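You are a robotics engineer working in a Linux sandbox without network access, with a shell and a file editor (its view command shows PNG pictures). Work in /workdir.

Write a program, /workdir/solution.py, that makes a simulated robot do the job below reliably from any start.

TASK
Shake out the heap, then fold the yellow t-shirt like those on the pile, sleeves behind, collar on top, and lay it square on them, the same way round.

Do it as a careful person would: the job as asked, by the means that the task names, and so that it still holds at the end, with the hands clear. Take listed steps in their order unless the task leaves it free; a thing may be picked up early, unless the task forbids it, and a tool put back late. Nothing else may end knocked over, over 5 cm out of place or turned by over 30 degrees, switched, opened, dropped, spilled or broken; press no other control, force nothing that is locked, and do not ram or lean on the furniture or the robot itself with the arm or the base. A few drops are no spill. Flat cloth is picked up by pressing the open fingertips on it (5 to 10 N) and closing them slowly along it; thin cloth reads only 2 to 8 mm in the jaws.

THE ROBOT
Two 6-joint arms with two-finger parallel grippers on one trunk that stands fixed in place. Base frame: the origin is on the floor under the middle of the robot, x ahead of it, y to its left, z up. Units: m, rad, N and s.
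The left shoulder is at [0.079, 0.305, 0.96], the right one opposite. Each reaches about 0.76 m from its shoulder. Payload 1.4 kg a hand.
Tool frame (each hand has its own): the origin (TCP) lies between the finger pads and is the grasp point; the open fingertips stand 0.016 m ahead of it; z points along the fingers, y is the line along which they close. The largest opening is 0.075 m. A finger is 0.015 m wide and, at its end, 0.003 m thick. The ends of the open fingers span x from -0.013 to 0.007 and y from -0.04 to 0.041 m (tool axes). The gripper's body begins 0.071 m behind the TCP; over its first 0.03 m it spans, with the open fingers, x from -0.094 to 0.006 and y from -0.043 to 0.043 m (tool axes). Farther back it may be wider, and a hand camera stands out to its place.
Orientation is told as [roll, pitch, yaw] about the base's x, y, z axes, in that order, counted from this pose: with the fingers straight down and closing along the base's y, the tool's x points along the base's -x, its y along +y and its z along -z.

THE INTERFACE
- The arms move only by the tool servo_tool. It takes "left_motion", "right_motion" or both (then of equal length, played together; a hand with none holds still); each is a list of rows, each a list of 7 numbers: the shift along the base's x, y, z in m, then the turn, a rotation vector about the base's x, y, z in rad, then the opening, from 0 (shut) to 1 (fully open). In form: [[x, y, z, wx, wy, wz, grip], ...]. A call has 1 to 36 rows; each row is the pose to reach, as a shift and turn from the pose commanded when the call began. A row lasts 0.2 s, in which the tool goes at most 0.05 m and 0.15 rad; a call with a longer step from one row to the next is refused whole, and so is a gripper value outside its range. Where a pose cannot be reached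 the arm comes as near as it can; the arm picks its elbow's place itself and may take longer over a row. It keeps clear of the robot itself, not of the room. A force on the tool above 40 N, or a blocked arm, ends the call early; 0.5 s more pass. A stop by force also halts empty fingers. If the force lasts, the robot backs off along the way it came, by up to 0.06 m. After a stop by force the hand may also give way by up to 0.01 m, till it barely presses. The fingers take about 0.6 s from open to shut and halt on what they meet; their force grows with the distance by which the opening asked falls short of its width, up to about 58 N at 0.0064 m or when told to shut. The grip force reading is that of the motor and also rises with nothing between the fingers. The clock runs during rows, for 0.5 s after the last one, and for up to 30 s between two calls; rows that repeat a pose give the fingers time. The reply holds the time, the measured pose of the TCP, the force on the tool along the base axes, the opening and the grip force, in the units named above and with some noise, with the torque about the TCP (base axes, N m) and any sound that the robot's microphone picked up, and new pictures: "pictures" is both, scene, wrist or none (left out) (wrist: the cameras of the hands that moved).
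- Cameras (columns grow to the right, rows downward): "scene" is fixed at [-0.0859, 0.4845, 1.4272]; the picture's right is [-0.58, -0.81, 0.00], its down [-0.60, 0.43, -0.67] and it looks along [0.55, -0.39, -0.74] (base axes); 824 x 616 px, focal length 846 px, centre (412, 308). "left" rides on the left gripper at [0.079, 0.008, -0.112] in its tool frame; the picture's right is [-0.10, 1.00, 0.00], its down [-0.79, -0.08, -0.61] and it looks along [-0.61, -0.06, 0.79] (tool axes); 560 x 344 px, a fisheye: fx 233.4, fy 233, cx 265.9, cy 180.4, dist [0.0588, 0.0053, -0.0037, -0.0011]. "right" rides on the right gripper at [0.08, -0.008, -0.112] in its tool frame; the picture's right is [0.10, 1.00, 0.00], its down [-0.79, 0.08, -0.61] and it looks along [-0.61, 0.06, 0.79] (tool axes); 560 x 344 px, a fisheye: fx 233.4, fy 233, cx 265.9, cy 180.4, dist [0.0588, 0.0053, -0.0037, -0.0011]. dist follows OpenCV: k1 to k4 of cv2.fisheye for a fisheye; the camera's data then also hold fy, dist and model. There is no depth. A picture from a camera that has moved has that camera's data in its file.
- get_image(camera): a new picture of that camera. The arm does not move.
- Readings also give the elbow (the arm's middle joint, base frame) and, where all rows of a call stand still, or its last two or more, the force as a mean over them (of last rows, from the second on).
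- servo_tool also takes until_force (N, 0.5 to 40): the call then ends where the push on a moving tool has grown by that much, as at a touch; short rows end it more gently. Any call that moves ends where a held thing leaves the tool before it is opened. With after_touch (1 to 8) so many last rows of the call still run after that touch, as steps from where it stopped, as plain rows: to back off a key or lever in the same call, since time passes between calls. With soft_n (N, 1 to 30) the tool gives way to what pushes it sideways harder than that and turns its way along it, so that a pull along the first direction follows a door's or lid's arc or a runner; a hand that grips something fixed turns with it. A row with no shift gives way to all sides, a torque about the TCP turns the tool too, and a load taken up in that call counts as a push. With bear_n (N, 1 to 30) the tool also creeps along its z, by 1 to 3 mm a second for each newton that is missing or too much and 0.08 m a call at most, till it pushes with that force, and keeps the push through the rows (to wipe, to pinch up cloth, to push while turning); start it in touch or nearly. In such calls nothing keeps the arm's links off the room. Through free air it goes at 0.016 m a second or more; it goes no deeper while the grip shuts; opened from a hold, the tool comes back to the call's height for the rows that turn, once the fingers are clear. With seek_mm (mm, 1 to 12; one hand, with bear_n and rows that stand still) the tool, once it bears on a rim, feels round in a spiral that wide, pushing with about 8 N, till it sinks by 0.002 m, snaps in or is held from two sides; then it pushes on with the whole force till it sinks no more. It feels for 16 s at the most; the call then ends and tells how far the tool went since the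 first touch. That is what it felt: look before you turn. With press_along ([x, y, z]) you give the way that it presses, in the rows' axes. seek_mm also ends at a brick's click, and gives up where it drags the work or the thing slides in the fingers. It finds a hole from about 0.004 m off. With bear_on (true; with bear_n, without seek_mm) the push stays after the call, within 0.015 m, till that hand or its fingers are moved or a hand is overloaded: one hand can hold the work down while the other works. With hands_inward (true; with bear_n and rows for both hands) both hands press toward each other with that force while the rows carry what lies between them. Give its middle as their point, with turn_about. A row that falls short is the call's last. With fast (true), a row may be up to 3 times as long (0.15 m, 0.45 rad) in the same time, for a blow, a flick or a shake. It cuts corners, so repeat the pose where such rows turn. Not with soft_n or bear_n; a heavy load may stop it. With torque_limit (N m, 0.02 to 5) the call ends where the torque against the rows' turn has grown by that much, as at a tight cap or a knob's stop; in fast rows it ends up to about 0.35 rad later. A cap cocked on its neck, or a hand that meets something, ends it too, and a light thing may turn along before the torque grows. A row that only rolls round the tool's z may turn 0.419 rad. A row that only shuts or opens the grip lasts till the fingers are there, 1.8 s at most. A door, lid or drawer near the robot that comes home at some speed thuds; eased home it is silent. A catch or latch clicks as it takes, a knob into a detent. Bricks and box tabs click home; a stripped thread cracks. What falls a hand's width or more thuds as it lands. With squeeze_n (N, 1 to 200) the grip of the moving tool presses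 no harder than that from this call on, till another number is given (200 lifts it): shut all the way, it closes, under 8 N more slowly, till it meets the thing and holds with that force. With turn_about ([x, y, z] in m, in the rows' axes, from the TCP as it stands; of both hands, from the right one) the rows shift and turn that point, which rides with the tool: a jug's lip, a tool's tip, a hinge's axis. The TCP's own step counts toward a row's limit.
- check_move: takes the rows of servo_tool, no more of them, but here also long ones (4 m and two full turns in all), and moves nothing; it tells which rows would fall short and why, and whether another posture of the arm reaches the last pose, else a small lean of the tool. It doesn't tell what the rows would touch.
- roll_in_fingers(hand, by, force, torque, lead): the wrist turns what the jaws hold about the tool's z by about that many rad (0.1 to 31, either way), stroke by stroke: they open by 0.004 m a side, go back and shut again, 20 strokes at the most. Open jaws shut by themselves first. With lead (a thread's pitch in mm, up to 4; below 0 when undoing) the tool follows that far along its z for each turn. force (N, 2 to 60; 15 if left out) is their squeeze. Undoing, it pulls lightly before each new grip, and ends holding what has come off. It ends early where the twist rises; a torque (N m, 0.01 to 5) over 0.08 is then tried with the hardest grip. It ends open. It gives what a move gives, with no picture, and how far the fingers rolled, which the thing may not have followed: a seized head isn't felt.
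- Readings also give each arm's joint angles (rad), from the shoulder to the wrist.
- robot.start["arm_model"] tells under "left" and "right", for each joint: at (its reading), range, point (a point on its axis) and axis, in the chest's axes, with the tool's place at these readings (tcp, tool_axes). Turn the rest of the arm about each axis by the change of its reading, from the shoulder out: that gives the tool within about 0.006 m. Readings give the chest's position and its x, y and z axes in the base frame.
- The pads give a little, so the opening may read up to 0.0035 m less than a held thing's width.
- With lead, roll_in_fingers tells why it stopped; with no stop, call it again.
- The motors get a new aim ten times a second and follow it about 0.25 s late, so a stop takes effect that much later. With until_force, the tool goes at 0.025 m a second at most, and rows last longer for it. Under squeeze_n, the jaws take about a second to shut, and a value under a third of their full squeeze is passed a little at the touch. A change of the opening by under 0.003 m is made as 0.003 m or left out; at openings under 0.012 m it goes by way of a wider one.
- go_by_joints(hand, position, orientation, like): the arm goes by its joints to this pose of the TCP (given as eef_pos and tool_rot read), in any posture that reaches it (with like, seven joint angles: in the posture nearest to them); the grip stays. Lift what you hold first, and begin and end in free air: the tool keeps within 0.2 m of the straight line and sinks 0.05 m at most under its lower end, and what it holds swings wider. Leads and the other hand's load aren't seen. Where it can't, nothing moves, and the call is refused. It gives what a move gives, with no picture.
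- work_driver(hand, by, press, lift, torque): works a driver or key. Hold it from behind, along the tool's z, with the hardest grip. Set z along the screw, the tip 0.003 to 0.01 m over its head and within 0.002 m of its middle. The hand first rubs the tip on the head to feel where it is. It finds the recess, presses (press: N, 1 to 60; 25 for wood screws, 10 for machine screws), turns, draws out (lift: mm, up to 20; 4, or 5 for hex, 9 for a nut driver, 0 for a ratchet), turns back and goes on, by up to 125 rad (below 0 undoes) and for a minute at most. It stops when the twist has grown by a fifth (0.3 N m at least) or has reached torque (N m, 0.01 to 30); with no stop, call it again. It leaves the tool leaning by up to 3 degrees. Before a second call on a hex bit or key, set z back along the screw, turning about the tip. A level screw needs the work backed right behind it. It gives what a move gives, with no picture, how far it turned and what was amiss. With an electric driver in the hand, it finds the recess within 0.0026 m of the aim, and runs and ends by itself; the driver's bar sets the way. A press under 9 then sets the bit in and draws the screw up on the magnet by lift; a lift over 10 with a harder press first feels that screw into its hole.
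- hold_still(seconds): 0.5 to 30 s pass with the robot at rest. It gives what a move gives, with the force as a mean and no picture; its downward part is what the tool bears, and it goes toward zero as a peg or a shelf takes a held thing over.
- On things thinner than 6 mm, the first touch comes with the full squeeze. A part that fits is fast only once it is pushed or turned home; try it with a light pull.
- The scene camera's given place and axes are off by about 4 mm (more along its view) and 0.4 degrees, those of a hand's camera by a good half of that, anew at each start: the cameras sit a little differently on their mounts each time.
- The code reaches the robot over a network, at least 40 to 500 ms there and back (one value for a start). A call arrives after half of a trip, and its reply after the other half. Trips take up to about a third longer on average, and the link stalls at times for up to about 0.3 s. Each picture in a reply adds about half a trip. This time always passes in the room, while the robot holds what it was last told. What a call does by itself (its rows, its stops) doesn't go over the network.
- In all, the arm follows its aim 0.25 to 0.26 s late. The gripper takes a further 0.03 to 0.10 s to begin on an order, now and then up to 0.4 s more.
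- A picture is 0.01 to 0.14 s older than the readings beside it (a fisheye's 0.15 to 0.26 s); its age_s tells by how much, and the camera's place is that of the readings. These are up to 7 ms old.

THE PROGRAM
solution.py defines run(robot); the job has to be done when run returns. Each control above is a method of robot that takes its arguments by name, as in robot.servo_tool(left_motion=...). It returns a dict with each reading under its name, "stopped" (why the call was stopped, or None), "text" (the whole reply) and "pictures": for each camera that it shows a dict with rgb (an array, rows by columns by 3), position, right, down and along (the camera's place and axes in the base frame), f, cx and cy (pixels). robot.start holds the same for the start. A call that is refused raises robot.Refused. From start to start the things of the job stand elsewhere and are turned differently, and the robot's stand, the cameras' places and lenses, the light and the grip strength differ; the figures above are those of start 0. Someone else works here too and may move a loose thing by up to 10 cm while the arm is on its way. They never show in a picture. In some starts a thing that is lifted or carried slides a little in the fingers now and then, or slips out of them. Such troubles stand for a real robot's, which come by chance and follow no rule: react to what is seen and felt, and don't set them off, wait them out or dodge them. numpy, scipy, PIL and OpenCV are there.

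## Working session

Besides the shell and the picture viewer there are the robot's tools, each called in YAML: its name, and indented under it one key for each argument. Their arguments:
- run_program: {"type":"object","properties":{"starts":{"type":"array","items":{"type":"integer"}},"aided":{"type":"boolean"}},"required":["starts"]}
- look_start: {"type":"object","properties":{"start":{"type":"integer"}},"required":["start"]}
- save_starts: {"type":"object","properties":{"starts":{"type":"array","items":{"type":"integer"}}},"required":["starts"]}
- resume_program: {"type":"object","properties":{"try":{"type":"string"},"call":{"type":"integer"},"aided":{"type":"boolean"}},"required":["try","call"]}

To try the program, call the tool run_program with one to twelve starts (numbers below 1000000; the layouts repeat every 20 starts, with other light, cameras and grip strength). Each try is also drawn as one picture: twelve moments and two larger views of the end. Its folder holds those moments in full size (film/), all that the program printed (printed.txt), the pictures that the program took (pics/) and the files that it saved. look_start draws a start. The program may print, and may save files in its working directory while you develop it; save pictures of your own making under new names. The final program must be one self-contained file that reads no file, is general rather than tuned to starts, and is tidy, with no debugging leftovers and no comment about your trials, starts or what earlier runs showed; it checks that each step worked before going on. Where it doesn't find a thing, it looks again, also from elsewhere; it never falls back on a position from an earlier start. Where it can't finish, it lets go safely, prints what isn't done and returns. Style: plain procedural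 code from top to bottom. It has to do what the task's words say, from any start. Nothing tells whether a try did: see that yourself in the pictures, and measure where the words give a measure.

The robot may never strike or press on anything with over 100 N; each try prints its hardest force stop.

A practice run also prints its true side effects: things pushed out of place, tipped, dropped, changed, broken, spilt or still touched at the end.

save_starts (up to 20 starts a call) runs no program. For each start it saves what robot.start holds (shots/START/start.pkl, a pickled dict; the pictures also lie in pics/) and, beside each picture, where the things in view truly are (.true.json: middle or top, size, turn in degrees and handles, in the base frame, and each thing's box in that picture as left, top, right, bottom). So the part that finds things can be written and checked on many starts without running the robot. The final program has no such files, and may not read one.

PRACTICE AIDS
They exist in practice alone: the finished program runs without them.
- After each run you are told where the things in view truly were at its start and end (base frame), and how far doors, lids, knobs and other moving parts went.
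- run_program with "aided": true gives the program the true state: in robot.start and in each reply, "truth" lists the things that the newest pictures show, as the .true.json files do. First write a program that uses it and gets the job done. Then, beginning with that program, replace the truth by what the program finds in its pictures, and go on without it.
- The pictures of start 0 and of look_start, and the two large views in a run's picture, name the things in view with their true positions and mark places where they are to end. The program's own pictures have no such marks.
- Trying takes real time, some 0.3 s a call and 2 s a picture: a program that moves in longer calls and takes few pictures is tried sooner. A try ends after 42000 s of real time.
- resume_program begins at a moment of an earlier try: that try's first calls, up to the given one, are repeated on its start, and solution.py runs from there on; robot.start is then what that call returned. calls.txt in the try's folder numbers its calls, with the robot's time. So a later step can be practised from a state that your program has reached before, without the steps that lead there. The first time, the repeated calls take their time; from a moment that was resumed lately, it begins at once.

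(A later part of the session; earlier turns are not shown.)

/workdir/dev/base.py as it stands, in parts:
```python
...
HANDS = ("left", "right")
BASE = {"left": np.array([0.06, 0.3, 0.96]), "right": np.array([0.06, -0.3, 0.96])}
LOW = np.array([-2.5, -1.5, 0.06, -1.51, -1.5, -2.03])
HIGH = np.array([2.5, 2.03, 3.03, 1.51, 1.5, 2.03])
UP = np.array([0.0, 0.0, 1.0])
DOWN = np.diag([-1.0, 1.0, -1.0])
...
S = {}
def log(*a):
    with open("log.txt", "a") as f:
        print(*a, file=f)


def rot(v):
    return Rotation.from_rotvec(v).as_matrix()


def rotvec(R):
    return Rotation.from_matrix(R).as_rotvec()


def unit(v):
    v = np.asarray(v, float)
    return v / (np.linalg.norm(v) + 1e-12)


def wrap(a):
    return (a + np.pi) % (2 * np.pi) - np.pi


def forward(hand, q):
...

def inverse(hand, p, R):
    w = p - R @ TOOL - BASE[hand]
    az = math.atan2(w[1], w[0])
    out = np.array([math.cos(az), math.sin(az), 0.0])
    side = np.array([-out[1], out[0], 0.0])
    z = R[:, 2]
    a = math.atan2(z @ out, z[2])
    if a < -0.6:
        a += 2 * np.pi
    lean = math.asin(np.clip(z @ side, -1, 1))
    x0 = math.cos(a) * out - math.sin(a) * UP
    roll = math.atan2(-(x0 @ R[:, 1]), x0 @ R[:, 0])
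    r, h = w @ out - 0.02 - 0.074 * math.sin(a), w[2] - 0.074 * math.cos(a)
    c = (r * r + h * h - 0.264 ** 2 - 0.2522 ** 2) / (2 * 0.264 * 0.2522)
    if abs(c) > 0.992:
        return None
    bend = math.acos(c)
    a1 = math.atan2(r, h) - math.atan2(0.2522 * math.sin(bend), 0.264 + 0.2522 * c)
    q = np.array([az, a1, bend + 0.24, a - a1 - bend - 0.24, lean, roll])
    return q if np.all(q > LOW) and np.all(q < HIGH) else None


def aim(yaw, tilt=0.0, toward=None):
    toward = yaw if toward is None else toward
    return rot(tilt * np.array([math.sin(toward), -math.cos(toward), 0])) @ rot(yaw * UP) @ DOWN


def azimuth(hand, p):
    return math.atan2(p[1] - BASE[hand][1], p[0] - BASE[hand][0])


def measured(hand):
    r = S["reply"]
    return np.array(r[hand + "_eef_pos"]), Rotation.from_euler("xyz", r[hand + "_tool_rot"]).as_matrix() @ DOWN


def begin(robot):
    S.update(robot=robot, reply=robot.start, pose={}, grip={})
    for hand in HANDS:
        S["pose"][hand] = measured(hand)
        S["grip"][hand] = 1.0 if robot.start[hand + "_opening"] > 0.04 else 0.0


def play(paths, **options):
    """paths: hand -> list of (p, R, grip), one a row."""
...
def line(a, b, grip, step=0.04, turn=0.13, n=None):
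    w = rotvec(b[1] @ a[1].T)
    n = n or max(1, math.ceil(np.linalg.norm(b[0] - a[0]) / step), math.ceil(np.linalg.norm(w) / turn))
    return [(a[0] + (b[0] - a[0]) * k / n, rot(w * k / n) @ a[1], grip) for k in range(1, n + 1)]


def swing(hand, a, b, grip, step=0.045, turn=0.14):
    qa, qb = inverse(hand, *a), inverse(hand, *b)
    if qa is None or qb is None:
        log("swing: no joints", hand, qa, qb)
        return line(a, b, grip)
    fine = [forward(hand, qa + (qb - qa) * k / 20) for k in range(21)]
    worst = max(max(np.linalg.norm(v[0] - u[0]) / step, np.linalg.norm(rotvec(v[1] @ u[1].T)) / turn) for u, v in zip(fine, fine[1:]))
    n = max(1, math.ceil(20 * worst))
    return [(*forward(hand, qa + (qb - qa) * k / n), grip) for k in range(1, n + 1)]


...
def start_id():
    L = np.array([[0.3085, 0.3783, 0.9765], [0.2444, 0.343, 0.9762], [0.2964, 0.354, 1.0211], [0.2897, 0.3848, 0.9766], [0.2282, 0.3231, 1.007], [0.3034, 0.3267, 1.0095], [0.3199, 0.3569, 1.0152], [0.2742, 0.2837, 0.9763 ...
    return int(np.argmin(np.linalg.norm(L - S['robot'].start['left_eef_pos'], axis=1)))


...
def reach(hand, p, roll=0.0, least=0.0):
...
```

```bash
cd /workdir; cat > dev/motion.py <<'E'


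TABLE_Z = 0.74
BEAM = (np.array([-0.14, -0.44, 0.79]), np.array([0.14, 0.44, 0.85]))
TIPS = np.array([[0.007, 0, 0.016], [-0.013, 0, 0.016]])
HULL = np.array([[x, y, -0.071] for x in (-0.094, 0.006) for y in (-0.055, 0, 0.055)]
                + [[x, y, -0.035] for x in (-0.045, 0.007) for y in (-0.05, 0, 0.05)]
                + [[x, y, z] for x in (0.062, 0.1) for y in (-0.022, 0.022) for z in (-0.095, -0.13)])


def at(xy, z):
    return np.array([xy[0], xy[1], z])


def heading(a):
    return np.array([math.cos(a), math.sin(a)])


def bearing(v):
    return math.atan2(v[1], v[0])


def posed(yaw, lean):
    """The tool turned by yaw, its fingers leaning toward the level vector lean by its length."""
    return rot([lean[1], -lean[0], 0]) @ rot(yaw * UP) @ DOWN


def split(R):
    z = R[:, 2]
    lean = unit(z[:2]) * math.acos(np.clip(-z[2], -1, 1))
    flat = rot([-lean[1], lean[0], 0]) @ R @ DOWN
    return math.atan2(flat[1, 0], flat[0, 0]), lean


def allowed(hand, p, R, floor=TABLE_Z, slack=0.0):
    q = inverse(hand, p, R)
    if q is None or np.any(q < LOW + slack) or np.any(q > HIGH - slack) or q[2] < 0.38 + 3 * slack:
        return False
    pts = p + HULL @ R.T
    if pts[:, 2].min() < floor + 0.012:
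        return False
    gap = np.maximum(np.maximum(BEAM[0] - pts, pts - BEAM[1]), 0)
    return bool(np.linalg.norm(gap, axis=1).min() > 0.012 and np.linalg.norm(pts[:, :2] - BASE[hand][:2], axis=1).min() > 0.075)


def tip_pose(xy, z, R):
    """The TCP's place when the fingertips touch the height z at xy."""
    tips = TIPS @ R.T
    return at(np.asarray(xy) - tips.mean(0)[:2], z - tips[:, 2].min())


def stance(hand, xy, yaw, z=TABLE_Z, slack=1.6, both_ways=True, then=None):
    """An orientation with level fingertips at xy whose yaw is near the one wished."""
    best = None
    az = azimuth(hand, xy)
    for off in np.arange(-slack, slack + 0.01, 0.1):
        for flip in ((0, np.pi) if both_ways else (0,)):
            y = az + wrap(yaw + off + flip - az)
            for tilt in sorted(np.arange(-0.8, 0.81, 0.05), key=abs):
                cost = abs(off) + 0.6 * abs(tilt) + 0.12 * abs(y - az)
                if best and cost >= best[0]:
                    break
                R = posed(y, tilt * heading(y))
                p = tip_pose(xy, z, R)
                if allowed(hand, p, R, slack=0.02) and allowed(hand, p + 0.04 * UP, R):
                    best = (cost, p, R)
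                    break
    return best and best[1:]


def carry_path(hand, points, R_end, count, floor=TABLE_Z):
    """Poses through the points that lean outward as far as the arm needs."""
    p0, R0 = S["pose"][hand]
    (y0, l0), (y1, l1) = split(R0), split(R_end)
    y0 = azimuth(hand, p0) + wrap(y0 - azimuth(hand, p0))
    y1 = azimuth(hand, points[-1]) + wrap(y1 - azimuth(hand, points[-1]))
    points = np.array([p0] + list(points))
    P = np.concatenate([np.linspace(a, b, n, endpoint=False) for a, b, n in zip(points, points[1:], count)] + [points[-1:]])
    s = np.linspace(0, 1, len(P))
    yaws, leans, need = [], [], []
    for p, f in zip(P, s):
        az = azimuth(hand, p)
        yaws.append(float(np.clip(y0 + (y1 - y0) * f, az - 1.9, az + 1.9)))
        leans.append(l0 + (l1 - l0) * f)
        extra = next((e for e in np.arange(0, 2.1, 0.04) if allowed(hand, p, posed(yaws[-1], leans[-1] + e * heading(az)), floor)), None)
        if extra is None:
            if 0 < f < 1:
                log("  unreachable", hand, p)
            extra = need[-1] if need else 0
        need.append(extra + 0.03 * (extra > 0))
    need = np.array(need)
    way = np.concatenate([[0], np.cumsum(np.linalg.norm(np.diff(P, axis=0), axis=1))])
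    out = []
    for i, p in enumerate(P):
        lean = leans[i]
        smooth = min(np.max(need - 3.0 * np.abs(way - way[i])), 6 * way[i], 6 * (way[-1] - way[i]))
        R = posed(yaws[i], lean + max(smooth, need[i]) * heading(azimuth(hand, p)))
        out.append((p, R if allowed(hand, p, R, floor) else posed(yaws[i], lean + need[i] * heading(azimuth(hand, p)))))
    out[0] = (p0, R0)
    return out


def into_rows(paths, step, turn=0.14):
    n = len(next(iter(paths.values())))
    cost = np.array([max(max(np.linalg.norm(v[i + 1][0] - v[i][0]) / step, np.linalg.norm(rotvec(v[i + 1][1] @ v[i][1].T)) / turn, 1e-6)
                         for v in paths.values()) for i in range(n - 1)])
    clock = np.concatenate([[0], np.cumsum(cost)])
    marks = np.interp(np.linspace(0, clock[-1], math.ceil(clock[-1]) + 1)[1:], clock, np.arange(n))
    rows = {}
    for h, v in paths.items():
        rows[h] = []
        for m in marks:
            i = min(int(m), n - 2)
            (p, R), (p1, R1) = v[i], v[i + 1]
            rows[h].append((p + (p1 - p) * (m - i), rot(rotvec(R1 @ R.T) * (m - i)) @ R, S["grip"][h]))
    return rows


def carry_rows(plans, step=0.047):
    """plans: hand -> (points, last orientation); all hands pass their n-th points together."""
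    legs = [np.linalg.norm(np.diff([S["pose"][h][0]] + list(v[0]), axis=0), axis=1) for h, v in plans.items()]
    count = np.maximum(np.ceil(np.max(legs, axis=0) / 0.012).astype(int), 2)
    return into_rows({h: carry_path(h, v[0], v[1], count) for h, v in plans.items()}, step)


def carry(plans, step=0.047, **options):
    return play(carry_rows(plans, step), **options)


def travel(goals, grip, **options):
    """Empty hands go by their joints to the poses."""
    rows = {}
    for h, b in goals.items():
        rows[h] = swing(h, S["pose"][h], b, grip)
    return play(rows, **options)


def lifted(hand, pose, rise):
    p, R = pose
    yaw, lean = split(R)
    p = p + rise * UP
    for e in np.arange(0, 2, 0.04):
        R = posed(yaw, lean + e * heading(azimuth(hand, p)))
        if allowed(hand, p, R, slack=0.01):
            return p, R
    return p, pose[1]
E
python3 - <<'E'
s=open('dev/base.py').read()
s=s.replace('''def swing(hand, a, b, grip, step=0.045, turn=0.14):
    qa, qb = inverse(hand, *a), inverse(hand, *b)''','''def swing(hand, a, b, grip, step=0.047, turn=0.14):
    qa, qb = inverse(hand, *a, loose=True), inverse(hand, *b, loose=True)''')
s=s.replace('def inverse(hand, p, R):','def inverse(hand, p, R, loose=False):').replace('''    if abs(c) > 0.992:
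        return None
    bend = math.acos(c)''','''    if abs(c) > 0.992 and not loose:
        return None
    bend = math.acos(np.clip(c, -1, 1))''').replace('return q if np.all(q > LOW) and np.all(q < HIGH) else None','return q if loose or (np.all(q > LOW) and np.all(q < HIGH)) else None')
open('dev/base.py','w').write(s)
E
cat > dev/aid.py <<'E'


import pickle
HOME = (np.array([0.33, -0.2, 0.98]), aim(0.5, 0.4))
VIEW = np.array([-0.12, -0.04, 1.02, 1.38, -0.07, -1.88])
CAL = [[1.18, 0.269, 1.238, 1.345, 0.646, 0.887], [0.1, 0.117, 0.894, 1.408, -0.112, 1.709], [-0.56, -0.223, 1.365, 1.44, 0.772, 0.775], [-0.3, 0.4, 1.6, 1.05, 0, 0]]


def snap(hand, tag):
    r = S["robot"].get_image(camera=hand)
    if "truth" in r and any(t["name"].startswith("yellow") for t in r["truth"]):
        S["truth"] = [t for t in r["truth"] if t["name"].startswith("yellow")][0]
    for t in r.get("truth", []):
        if "white" in t["name"]:
            S["pile"] = t
    S["n"] = S.get("n", 0) + 1
    d = dict(hand=hand, cam=r["pictures"][hand], truth=r.get("truth"), tag=tag, t=S["reply"]["t"])
    if hand != "scene":
        d.update(pose=measured(hand), q=S["reply"][hand + "_joint angles"], opening=S["reply"][hand + "_opening"])
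    pickle.dump(d, open("shot_%03d_%02d_%s_%s.pkl" % (int(S["reply"]["t"]), S["n"], hand, tag), "wb"))
    t = S.get("truth", {})
    log("SNAP", tag, hand, t.get("own_corners"), t.get("neck"), t.get("lies_open"), t.get("top_z"))
    return r


def rise(hands, dz=0.09):
    carry({h: ([lifted(h, S["pose"][h], dz)[0]], lifted(h, S["pose"][h], dz)[1]) for h in hands})


def overview(tag):
    travel({"right": HOME}, 0)
    travel({"left": forward("left", VIEW)}, 0)
    S["robot"].hold_still(seconds=0.5)
    snap("left", tag)
    return np.array(S["truth"]["own_corners"] + [S["truth"]["neck"]])[:, :2]


def pinch(grasps, mode=0, opening=0.8, z=TABLE_Z):
    """grasps: hand -> (xy, yaw)"""
    poses = {h: stance(h, xy, yaw, z) for h, (xy, yaw) in grasps.items()}
    log("PINCH", mode, grasps, {h: v and split(v[1]) for h, v in poses.items()})
    travel({h: lifted(h, v, 0.13) for h, v in poses.items()}, opening)
    carry({h: ([v[0] + 0.04 * UP], v[1]) for h, v in poses.items()})
    for h in poses:
        snap(h, "hover")
    down = -0.003 if mode != 1 else 0.003
    rows = {h: line(S["pose"][h], (v[0] + down * UP, v[1]), opening, 0.02) for h, v in poses.items()}
    if mode == 0:
        play(rows)
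        play({h: [(*S["pose"][h], 0)] for h in poses})
    elif mode == 1:
        play(rows)
        play({h: [(*S["pose"][h], g * opening) for g in (1, 1, 0.8, 0.6, 0.4, 0.2, 0, 0)] for h in poses}, bear_n=5)
    else:
        play({h: rows[h] + [(v[0] + (down - 0.0003 * k) * UP, v[1], g * opening) for k, g in enumerate((1, 0.8, 0.6, 0.4, 0.2, 0, 0))] for h, v in poses.items()})
    for h in poses:
        snap(h, "shut")


def shake(hands, drop=0.1, times=2):
    play({h: [(S["pose"][h][0] - d * drop * UP, S["pose"][h][1], 0) for d in (1, 1, 0, 0) * times] for h in hands}, fast=True)


def release(hands, opening=0.6):
    rows = {}
    for h in hands:
        p, R = S["pose"][h]
        up = lifted(h, (p, R), 0.1)
        rows[h] = [(p + 0.001 * UP, R, opening), (p + 0.002 * UP, R, opening), (p + 0.003 * UP, R, opening)] + line((p + 0.003 * UP, R), up, opening)
    play(rows)


def end_pose(hand, xy, yaw, z):
    """Lowest pose over xy, near the height z, the fingers leaning outward as need be."""
    az = azimuth(hand, xy)
    yaw = az + float(np.clip(wrap(yaw - az), -1.8, 1.8))
    for dz in np.arange(0, 0.2, 0.01):
        for e in np.arange(0, 1.6, 0.04):
            R = posed(yaw, e * heading(az))
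            if allowed(hand, at(xy, z + dz), R, slack=0.01):
                return at(xy, z + dz), R
    raise ValueError((hand, xy))


def lay_one(a, b, length, shakes=1):
    p, R = S["pose"]["left"]
    top = at(a, TABLE_Z + length + 0.03)
    yaw = azimuth("left", top) + wrap(split(R)[0] - azimuth("left", p))
    carry({"left": ([p + 0.15 * UP, top], end_pose("left", a, yaw, top[2])[1])})
    if shakes:
        shake(["left"], 0.06, shakes)
    e = end_pose("left", b, azimuth("left", b) + wrap(yaw - azimuth("left", a)), 0.775)
    carry({"left": ([e[0]], e[1])})


def lay_two(a, b, across, width, length, shakes=1, zend=0.768):
    """From the middle a to the middle b, the hands' line along the angle across."""
    side = {"left": 0.5 * heading(across), "right": -0.5 * heading(across)}
    now = {h: S["pose"][h][0] for h in HANDS}
    d = (now["left"] - now["right"])[:2]
    mid = (now["left"] + now["right"])[:2] / 2
    turn = wrap(across - bearing(d))
    yaws = {h: split(S["pose"][h][1])[0] + turn for h in HANDS}
    z = TABLE_Z + length + 0.02
    w0 = min(np.linalg.norm(d), width - 0.03)
    plans = {}
    for h in HANDS:
        first = at(mid + side[h] @ heading(across) * w0 * unit(d), 0.88)
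        e = end_pose(h, a + side[h] * (width - 0.03), yaws[h], z)
        plans[h] = ([first, e[0]], e[1])
    carry(plans)
    for w in (width - 0.015, width):
        play({h: [(at(a + side[h] * w, S["pose"][h][0][2]), S["pose"][h][1], 0)] for h in HANDS})
        log("WIDTH", w, np.linalg.norm(measured("left")[0] - measured("right")[0]))
    if shakes:
        shake(HANDS, 0.06, shakes)
    for h in HANDS:
        snap(h, "hang")
    plans = {}
    for h in HANDS:
        e = end_pose(h, b + side[h] * width, yaws[h], zend)
        plans[h] = ([e[0]], e[1])
    carry(plans)
    release(HANDS)
E
cat > dev/e4.py <<'E'


def corner(K, i, inset=0.015):
    c = np.array(S["truth"]["centre"][:2])
    d = unit(c - K[i])
    return K[i] + inset * d, bearing(d)


def both(K, i, j, mode):
    g = {k: corner(K, k) for k in (i, j)}
    if np.linalg.norm(K[i] - BASE["right"][:2]) > np.linalg.norm(K[j] - BASE["right"][:2]):
        i, j = j, i
    pinch({"right": g[i], "left": g[j]}, mode)
    return i, j


def span(i, j):
    i, j = sorted((i, j))
    return {(0, 1): 0.28, (2, 3): 0.44, (0, 2): 0.46, (1, 3): 0.46, (0, 3): 0.30, (1, 2): 0.30}[(i, j)]


def run(robot):
    begin(robot)
    t0 = time.time()
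    sid = start_id()
    k = [0, 2, 6, 9, 10, 11, 12, 13, 14, 16, 17, 19].index(sid)
    mode, away = k % 3, k % 2 == 0
    log("variant", k, mode, away)
    try:
        travel({"right": HOME}, 0)
        for q in CAL:
            travel({"left": forward("left", np.array(q))}, 0)
            robot.hold_still(seconds=0.5)
            snap("left", "cal")
        K = overview("heap")
        pinch({"left": corner(K, 2, 0.012)}, mode)
        lay_one(np.array([0.47, 0.02]), np.array([0.45, 0.55]), 0.48)
        travel({"right": lifted("right", stance("right", np.array([0.42, 0.04]), 0.8), 0.2)}, 0)
        snap("right", "strip")
        K = np.array(S["truth"]["own_corners"])[:, :2]
        far = int(np.argmin(K[:, 1]))
        pinch({"right": corner(K, far)}, mode)
        near, out = np.array([0.33, 0.3]), np.array([0.6, 0.26])
        if away:
            lay_two(near, out, 1.5, span(2, far), 0.34)
        else:
            lay_two(out, near, 1.5, span(2, far), 0.34)
        K = overview("first")
        if far != 3:
            if away:
                i, j = both(K, 2, 3, mode)
            else:
                i, j = both(K, far, 3, mode)
            lay_two(near - [0.04, 0], out, 1.5, span(i, j), 0.38)
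            K = overview("second")
        order = np.argsort(np.linalg.norm(K[:2] - BASE["right"][:2], axis=1))
        if np.linalg.norm(K[order[0]] - BASE["right"][:2]) < 0.64:
            both(K, 0, 1, mode)
            if k % 4 < 2:
                lay_two(np.array([0.25, 0.31]), np.array([0.63, 0.14]), 1.15, 0.28, 0.40)
            else:
                lay_two(np.array([0.65, 0.2]), np.array([0.26, 0.31]), 1.3, 0.28, 0.40)
            K = overview("third")
    except Exception as e:
        import traceback
        log(traceback.format_exc())
        print(repr(e))
    print(round(time.time() - t0))
E
cat > dev/fake.py <<'E'
"""Dry run of solution.py against a robot that only checks row limits and reach."""
import sys,pickle,numpy as np,os,importlib.util
from scipy.spatial.transform import Rotation as Rt
class Fake:
    class Refused(Exception): pass
    def __init__(s,m,sid,truths=None):
        s.m=m; s.start=pickle.load(open(f'/workdir/shots/{sid}/start.pkl','rb')); s.r=dict(s.start); s.truths=truths; s.sim=0
        s.pose={h:(np.array(s.r[h+'_eef_pos']),Rt.from_euler('xyz',s.r[h+'_tool_rot']).as_matrix()@m.DOWN) for h in m.HANDS}
    def servo_tool(s,fast=False,**k):
        n=0
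        for h in s.m.HANDS:
            rows=k.get(h+'_motion')
            if not rows: continue
            assert len(rows)<=36; n=len(rows)
            p0,R0=s.pose[h]; pp,RR=p0,R0
            for r in rows:
                p=p0+r[:3]; R=s.m.rot(r[3:6])@R0; f=3 if fast else 1
                assert np.linalg.norm(p-pp)<=0.05*f,('step',p,pp); assert np.linalg.norm(s.m.rotvec(R@RR.T))<=0.15*f,'turn'
                q=s.m.inverse(h,p,R,loose=True)
                if np.any(q<s.m.LOW-0.025) or np.any(q>s.m.HIGH+0.025) or q[2]<0.25: print('OUT',h,p,q)
                if p[2]<0.745: print('LOW',h,p)
                pp,RR=p,R
            s.pose[h]=(pp,RR); s.r[h+'_eef_pos']=list(pp); s.r[h+'_tool_rot']=list(Rt.from_matrix(RR@s.m.DOWN).as_euler('xyz'))
        s.r['t']+=0.2*n+0.7
        return dict(s.r)
    def hold_still(s,seconds): return dict(s.r)
    def get_image(s,camera):
        r=dict(s.r); r['truth']=s.truths(s) if s.truths else []
        return r
def load():
    spec=importlib.util.spec_from_file_location('sol','/workdir/solution.py'); m=importlib.util.module_from_spec(spec); spec.loader.exec_module(m); return m
E
cat dev/base.py dev/motion.py dev/aid.py dev/e4.py > solution.py
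mkdir -p /tmp/dry; cd /tmp/dry; rm -f *; python3 - <<'E'
import sys; sys.path.insert(0,'/workdir/dev')
from fake import *
import json
for sid in [0,2,6,9,14]:
    m=load(); y=[t for t in json.load(open(f'/workdir/shots/{sid}/pics/000_left.true.json'))['things'] if 'yellow' in t['name']][0]
    def truths(s):
        L=open('log.txt').read() if os.path.exists('log.txt') else ''
        n=L.count('SNAP hang')//2; z=0.74
        mk=lambda K,c:[dict(y,own_corners=[[*k,z] for k in K],centre=[*c,z])]
        if L.count('SNAP shut')==0: return [y]
        if n==0: return mk([[.47,.06],[.45,.22],[.45,.55],[.46,.09]],[.45,.25])
        if n==1: return mk([[.58,.03],[.4,.25],[.62,.49],[.3,.17]],[.48,.25]) if sid in(0,6,14) else mk([[.32,.07],[.53,.3],[.35,.53],[.63,.2]],[.45,.28])
        return mk([[.27,.15],[.29,.45],[.62,.48],[.58,.04]],[.45,.28])
    if os.path.exists('log.txt'): os.remove('log.txt')
    r=Fake(m,sid,truths); m.run(r); print(sid,r.r['t'],[l[:200] for l in open('log.txt') if 'unreach' in l or 'Error' in l][:5])
E
```

```text
0
0 107.30000000000003 []
OUT left [0.616 0.489 1.1  ] [ 0.42   0.909  0.24   1.196 -0.083 -1.149]
OUT left [0.616 0.489 1.1  ] [ 0.42   0.909  0.24   1.196 -0.083 -1.149]
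OUT left [0.616 0.489 1.1  ] [ 0.42   0.909  0.24   1.196 -0.083 -1.149]
0
2 113.1 []
OUT left [0.687 0.335 1.16 ] [-0.016  0.892  0.24   0.89   0.044  1.029]
OUT left [0.687 0.335 1.16 ] [-0.016  0.892  0.24   0.89   0.044  1.029]
OUT left [0.687 0.335 1.16 ] [-0.016  0.892  0.24   0.89   0.044  1.029]
0
6 110.70000000000003 []
OUT left [0.616 0.482 1.1  ] [ 0.412  0.906  0.24   1.278 -0.071 -1.564]
OUT left [0.616 0.489 1.1  ] [ 0.426  0.91   0.24   1.275 -0.08  -1.554]
OUT left [0.616 0.489 1.1  ] [ 0.426  0.91   0.24   1.275 -0.08  -1.554]
OUT left [0.616 0.489 1.1  ] [ 0.426  0.91   0.24   1.275 -0.08  -1.554]
OUT left [0.687 0.335 1.16 ] [-0.016  0.892  0.24   0.89   0.044  1.029]
OUT left [0.687 0.335 1.16 ] [-0.016  0.892  0.24   0.89   0.044  1.029]
OUT left [0.687 0.335 1.16 ] [-0.016  0.892  0.24   0.89   0.044  1.029]
0
9 109.90000000000002 []
0
14 110.90000000000003 []
```

```bash
cd /workdir; ls; ls dev runs; cat dev/base.py
```

```text
dev
pics
runs
shots
solution.py
start0
view
dev:
aid.py
base.py
cal0.pkl
cal1.pkl
cal12.pkl
cal15.pkl
cal17.pkl
cal3.pkl
cal7.pkl
cal9.pkl
e1.py
e2.py
e3.py
e4.py
edges.py
edges2.py
edges3.py
edges4.py
fake.py
geo.py
mont.py
motion.py
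viewsearch.py

runs:
002_start1
003_start0
004_start15
005_start11
005_start12
005_start14
005_start15
006_start0
006_start1
006_start12
006_start15
006_start17
006_start3
006_start7
006_start9
import math
import time
import numpy as np
import cv2
from scipy.spatial.transform import Rotation
np.set_printoptions(precision=3, suppress=True, linewidth=200)

HANDS = ("left", "right")
BASE = {"left": np.array([0.06, 0.3, 0.96]), "right": np.array([0.06, -0.3, 0.96])}
LOW = np.array([-2.5, -1.5, 0.06, -1.51, -1.5, -2.03])
HIGH = np.array([2.5, 2.03, 3.03, 1.51, 1.5, 2.03])
UP = np.array([0.0, 0.0, 1.0])
DOWN = np.diag([-1.0, 1.0, -1.0])
TOOL = np.array([0.044, 0.0, 0.1663])
S = {}


def log(*a):
    with open("log.txt", "a") as f:
        print(*a, file=f)


def rot(v):
    return Rotation.from_rotvec(v).as_matrix()


def rotvec(R):
    return Rotation.from_matrix(R).as_rotvec()


def unit(v):
    v = np.asarray(v, float)
    return v / (np.linalg.norm(v) + 1e-12)


def wrap(a):
    return (a + np.pi) % (2 * np.pi) - np.pi


def forward(hand, q):
    out = np.array([math.cos(q[0]), math.sin(q[0]), 0.0])
    way = lambda a: math.sin(a) * out + math.cos(a) * UP
    a = q[1] + q[2] + q[3]
    wrist = BASE[hand] + 0.02 * out + 0.264 * way(q[1]) + 0.2522 * way(q[1] + q[2] - 0.24) + 0.074 * way(a)
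    R = np.column_stack([-way(a - np.pi / 2), np.cross(UP, out), way(a)]) @ rot([-q[4], 0, 0]) @ rot([0, 0, q[5]])
    return wrist + R @ TOOL, R


def inverse(hand, p, R, loose=False):
    w = p - R @ TOOL - BASE[hand]
    az = math.atan2(w[1], w[0])
    out = np.array([math.cos(az), math.sin(az), 0.0])
    side = np.array([-out[1], out[0], 0.0])
    z = R[:, 2]
    a = math.atan2(z @ out, z[2])
    if a < -0.6:
        a += 2 * np.pi
    lean = math.asin(np.clip(z @ side, -1, 1))
    x0 = math.cos(a) * out - math.sin(a) * UP
    roll = math.atan2(-(x0 @ R[:, 1]), x0 @ R[:, 0])
    r, h = w @ out - 0.02 - 0.074 * math.sin(a), w[2] - 0.074 * math.cos(a)
    c = (r * r + h * h - 0.264 ** 2 - 0.2522 ** 2) / (2 * 0.264 * 0.2522)
    if abs(c) > 0.992 and not loose:
        return None
    bend = math.acos(np.clip(c, -1, 1))
    a1 = math.atan2(r, h) - math.atan2(0.2522 * math.sin(bend), 0.264 + 0.2522 * c)
    q = np.array([az, a1, bend + 0.24, a - a1 - bend - 0.24, lean, roll])
    return q if loose or (np.all(q > LOW) and np.all(q < HIGH)) else None


def aim(yaw, tilt=0.0, toward=None):
    toward = yaw if toward is None else toward
    return rot(tilt * np.array([math.sin(toward), -math.cos(toward), 0])) @ rot(yaw * UP) @ DOWN


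def azimuth(hand, p):
    return math.atan2(p[1] - BASE[hand][1], p[0] - BASE[hand][0])


def measured(hand):
    r = S["reply"]
    return np.array(r[hand + "_eef_pos"]), Rotation.from_euler("xyz", r[hand + "_tool_rot"]).as_matrix() @ DOWN


def begin(robot):
    S.update(robot=robot, reply=robot.start, pose={}, grip={})
    for hand in HANDS:
        S["pose"][hand] = measured(hand)
        S["grip"][hand] = 1.0 if robot.start[hand + "_opening"] > 0.04 else 0.0


def play(paths, **options):
    """paths: hand -> list of (p, R, grip), one a row."""
    n = max(len(v) for v in paths.values())
    paths = {h: list(v) + [v[-1]] * (n - len(v)) for h, v in paths.items()}
    for i in range(0, n, 36):
        rows = {}
        for h, path in paths.items():
            p0, R0 = S["pose"][h]
            rows[h + "_motion"] = [[*map(float, p - p0), *map(float, rotvec(R @ R0.T)), float(g)] for p, R, g in path[i:i + 36]]
        t0 = time.time()
        r = S["reply"] = S["robot"].servo_tool(**rows, **options)
        for h, path in paths.items():
            p, R, g = path[i:i + 36][-1]
            short = [v for k, v in r.items() if k.startswith(h + " hand")]
            S["grip"][h] = g
            S["pose"][h] = measured(h) if r["stopped"] or short or "bear_n" in options else (p, R)
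            m = measured(h)
            log("  t=%.1f (%.1fs real)" % (r["t"], time.time() - t0), h, "to", p, "err", m[0] - p, rotvec(m[1] @ R.T), "F", r[h + "_force"], "open", r[h + "_opening"], r[h + "_finger_force"], r["stopped"] or "", short or "", r.get("sound", ""))
        if r["stopped"]:
            break
    return r


def line(a, b, grip, step=0.04, turn=0.13, n=None):
    w = rotvec(b[1] @ a[1].T)
    n = n or max(1, math.ceil(np.linalg.norm(b[0] - a[0]) / step), math.ceil(np.linalg.norm(w) / turn))
    return [(a[0] + (b[0] - a[0]) * k / n, rot(w * k / n) @ a[1], grip) for k in range(1, n + 1)]


def swing(hand, a, b, grip, step=0.047, turn=0.14):
    qa, qb = inverse(hand, *a, loose=True), inverse(hand, *b, loose=True)
    if qa is None or qb is None:
        log("swing: no joints", hand, qa, qb)
        return line(a, b, grip)
    fine = [forward(hand, qa + (qb - qa) * k / 20) for k in range(21)]
    worst = max(max(np.linalg.norm(v[0] - u[0]) / step, np.linalg.norm(rotvec(v[1] @ u[1].T)) / turn) for u, v in zip(fine, fine[1:]))
    n = max(1, math.ceil(20 * worst))
    return [(*forward(hand, qa + (qb - qa) * k / n), grip) for k in range(1, n + 1)]


def go(hand, p, R=None, grip=None, step=0.04, **options):
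    a = S["pose"][hand]
    return play({hand: line(a, (np.array(p, float), a[1] if R is None else R), S["grip"][hand] if grip is None else grip, step)}, **options)


def fly(hand, p, R, grip=None, **options):
    return play({hand: swing(hand, S["pose"][hand], (np.array(p, float), R), S["grip"][hand] if grip is None else grip)}, **options)


def truth():
    for t in S["reply"].get("truth", []):
        if t["name"].startswith("yellow"):
            return t


def start_id():
    L = np.array([[0.3085, 0.3783, 0.9765], [0.2444, 0.343, 0.9762], [0.2964, 0.354, 1.0211], [0.2897, 0.3848, 0.9766], [0.2282, 0.3231, 1.007], [0.3034, 0.3267, 1.0095], [0.3199, 0.3569, 1.0152], [0.2742, 0.2837, 0.9763], [0.2708, 0.2886, 0.9975], [0.3188, 0.3818, 1.0067], [0.3356, 0.3488, 0.9769], [0.2603, 0.2969, 0.9765], [0.2487, 0.3591, 0.9767], [0.3288, 0.4277, 0.9765], [0.2517, 0.3651, 0.9765], [0.2656, 0.381, 0.9766], [0.2806, 0.3109, 0.9766], [0.2634, 0.2954, 0.9763], [0.306, 0.3909, 0.9766], [0.3044, 0.4032, 0.9765]])
    return int(np.argmin(np.linalg.norm(L - S['robot'].start['left_eef_pos'], axis=1)))


def path_through(hand, poses, grip, step=0.045):
    rows, a = [], S["pose"][hand]
    for b in poses:
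        rows += swing(hand, a, b, grip, step)
        a = b
    return rows


def reach(hand, p, roll=0.0, least=0.0):
    az = azimuth(hand, p)
    for tilt in np.arange(least, 2.2, 0.03):
        if inverse(hand, np.array(p, float), aim(az + roll, tilt, az)) is not None:
            R = aim(az + roll, tilt + (0.06 if tilt > least else 0), az)
            return np.array(p, float), R
    raise ValueError(p)


def show(tag=""):
    t = truth()
    log(tag, "TRUTH", {k: v for k, v in (t or {}).items() if k not in ("name", "corners", "box")})

VIEW = np.array([0.0, -0.04, 1.02, 1.38, -0.07, -1.88])
```

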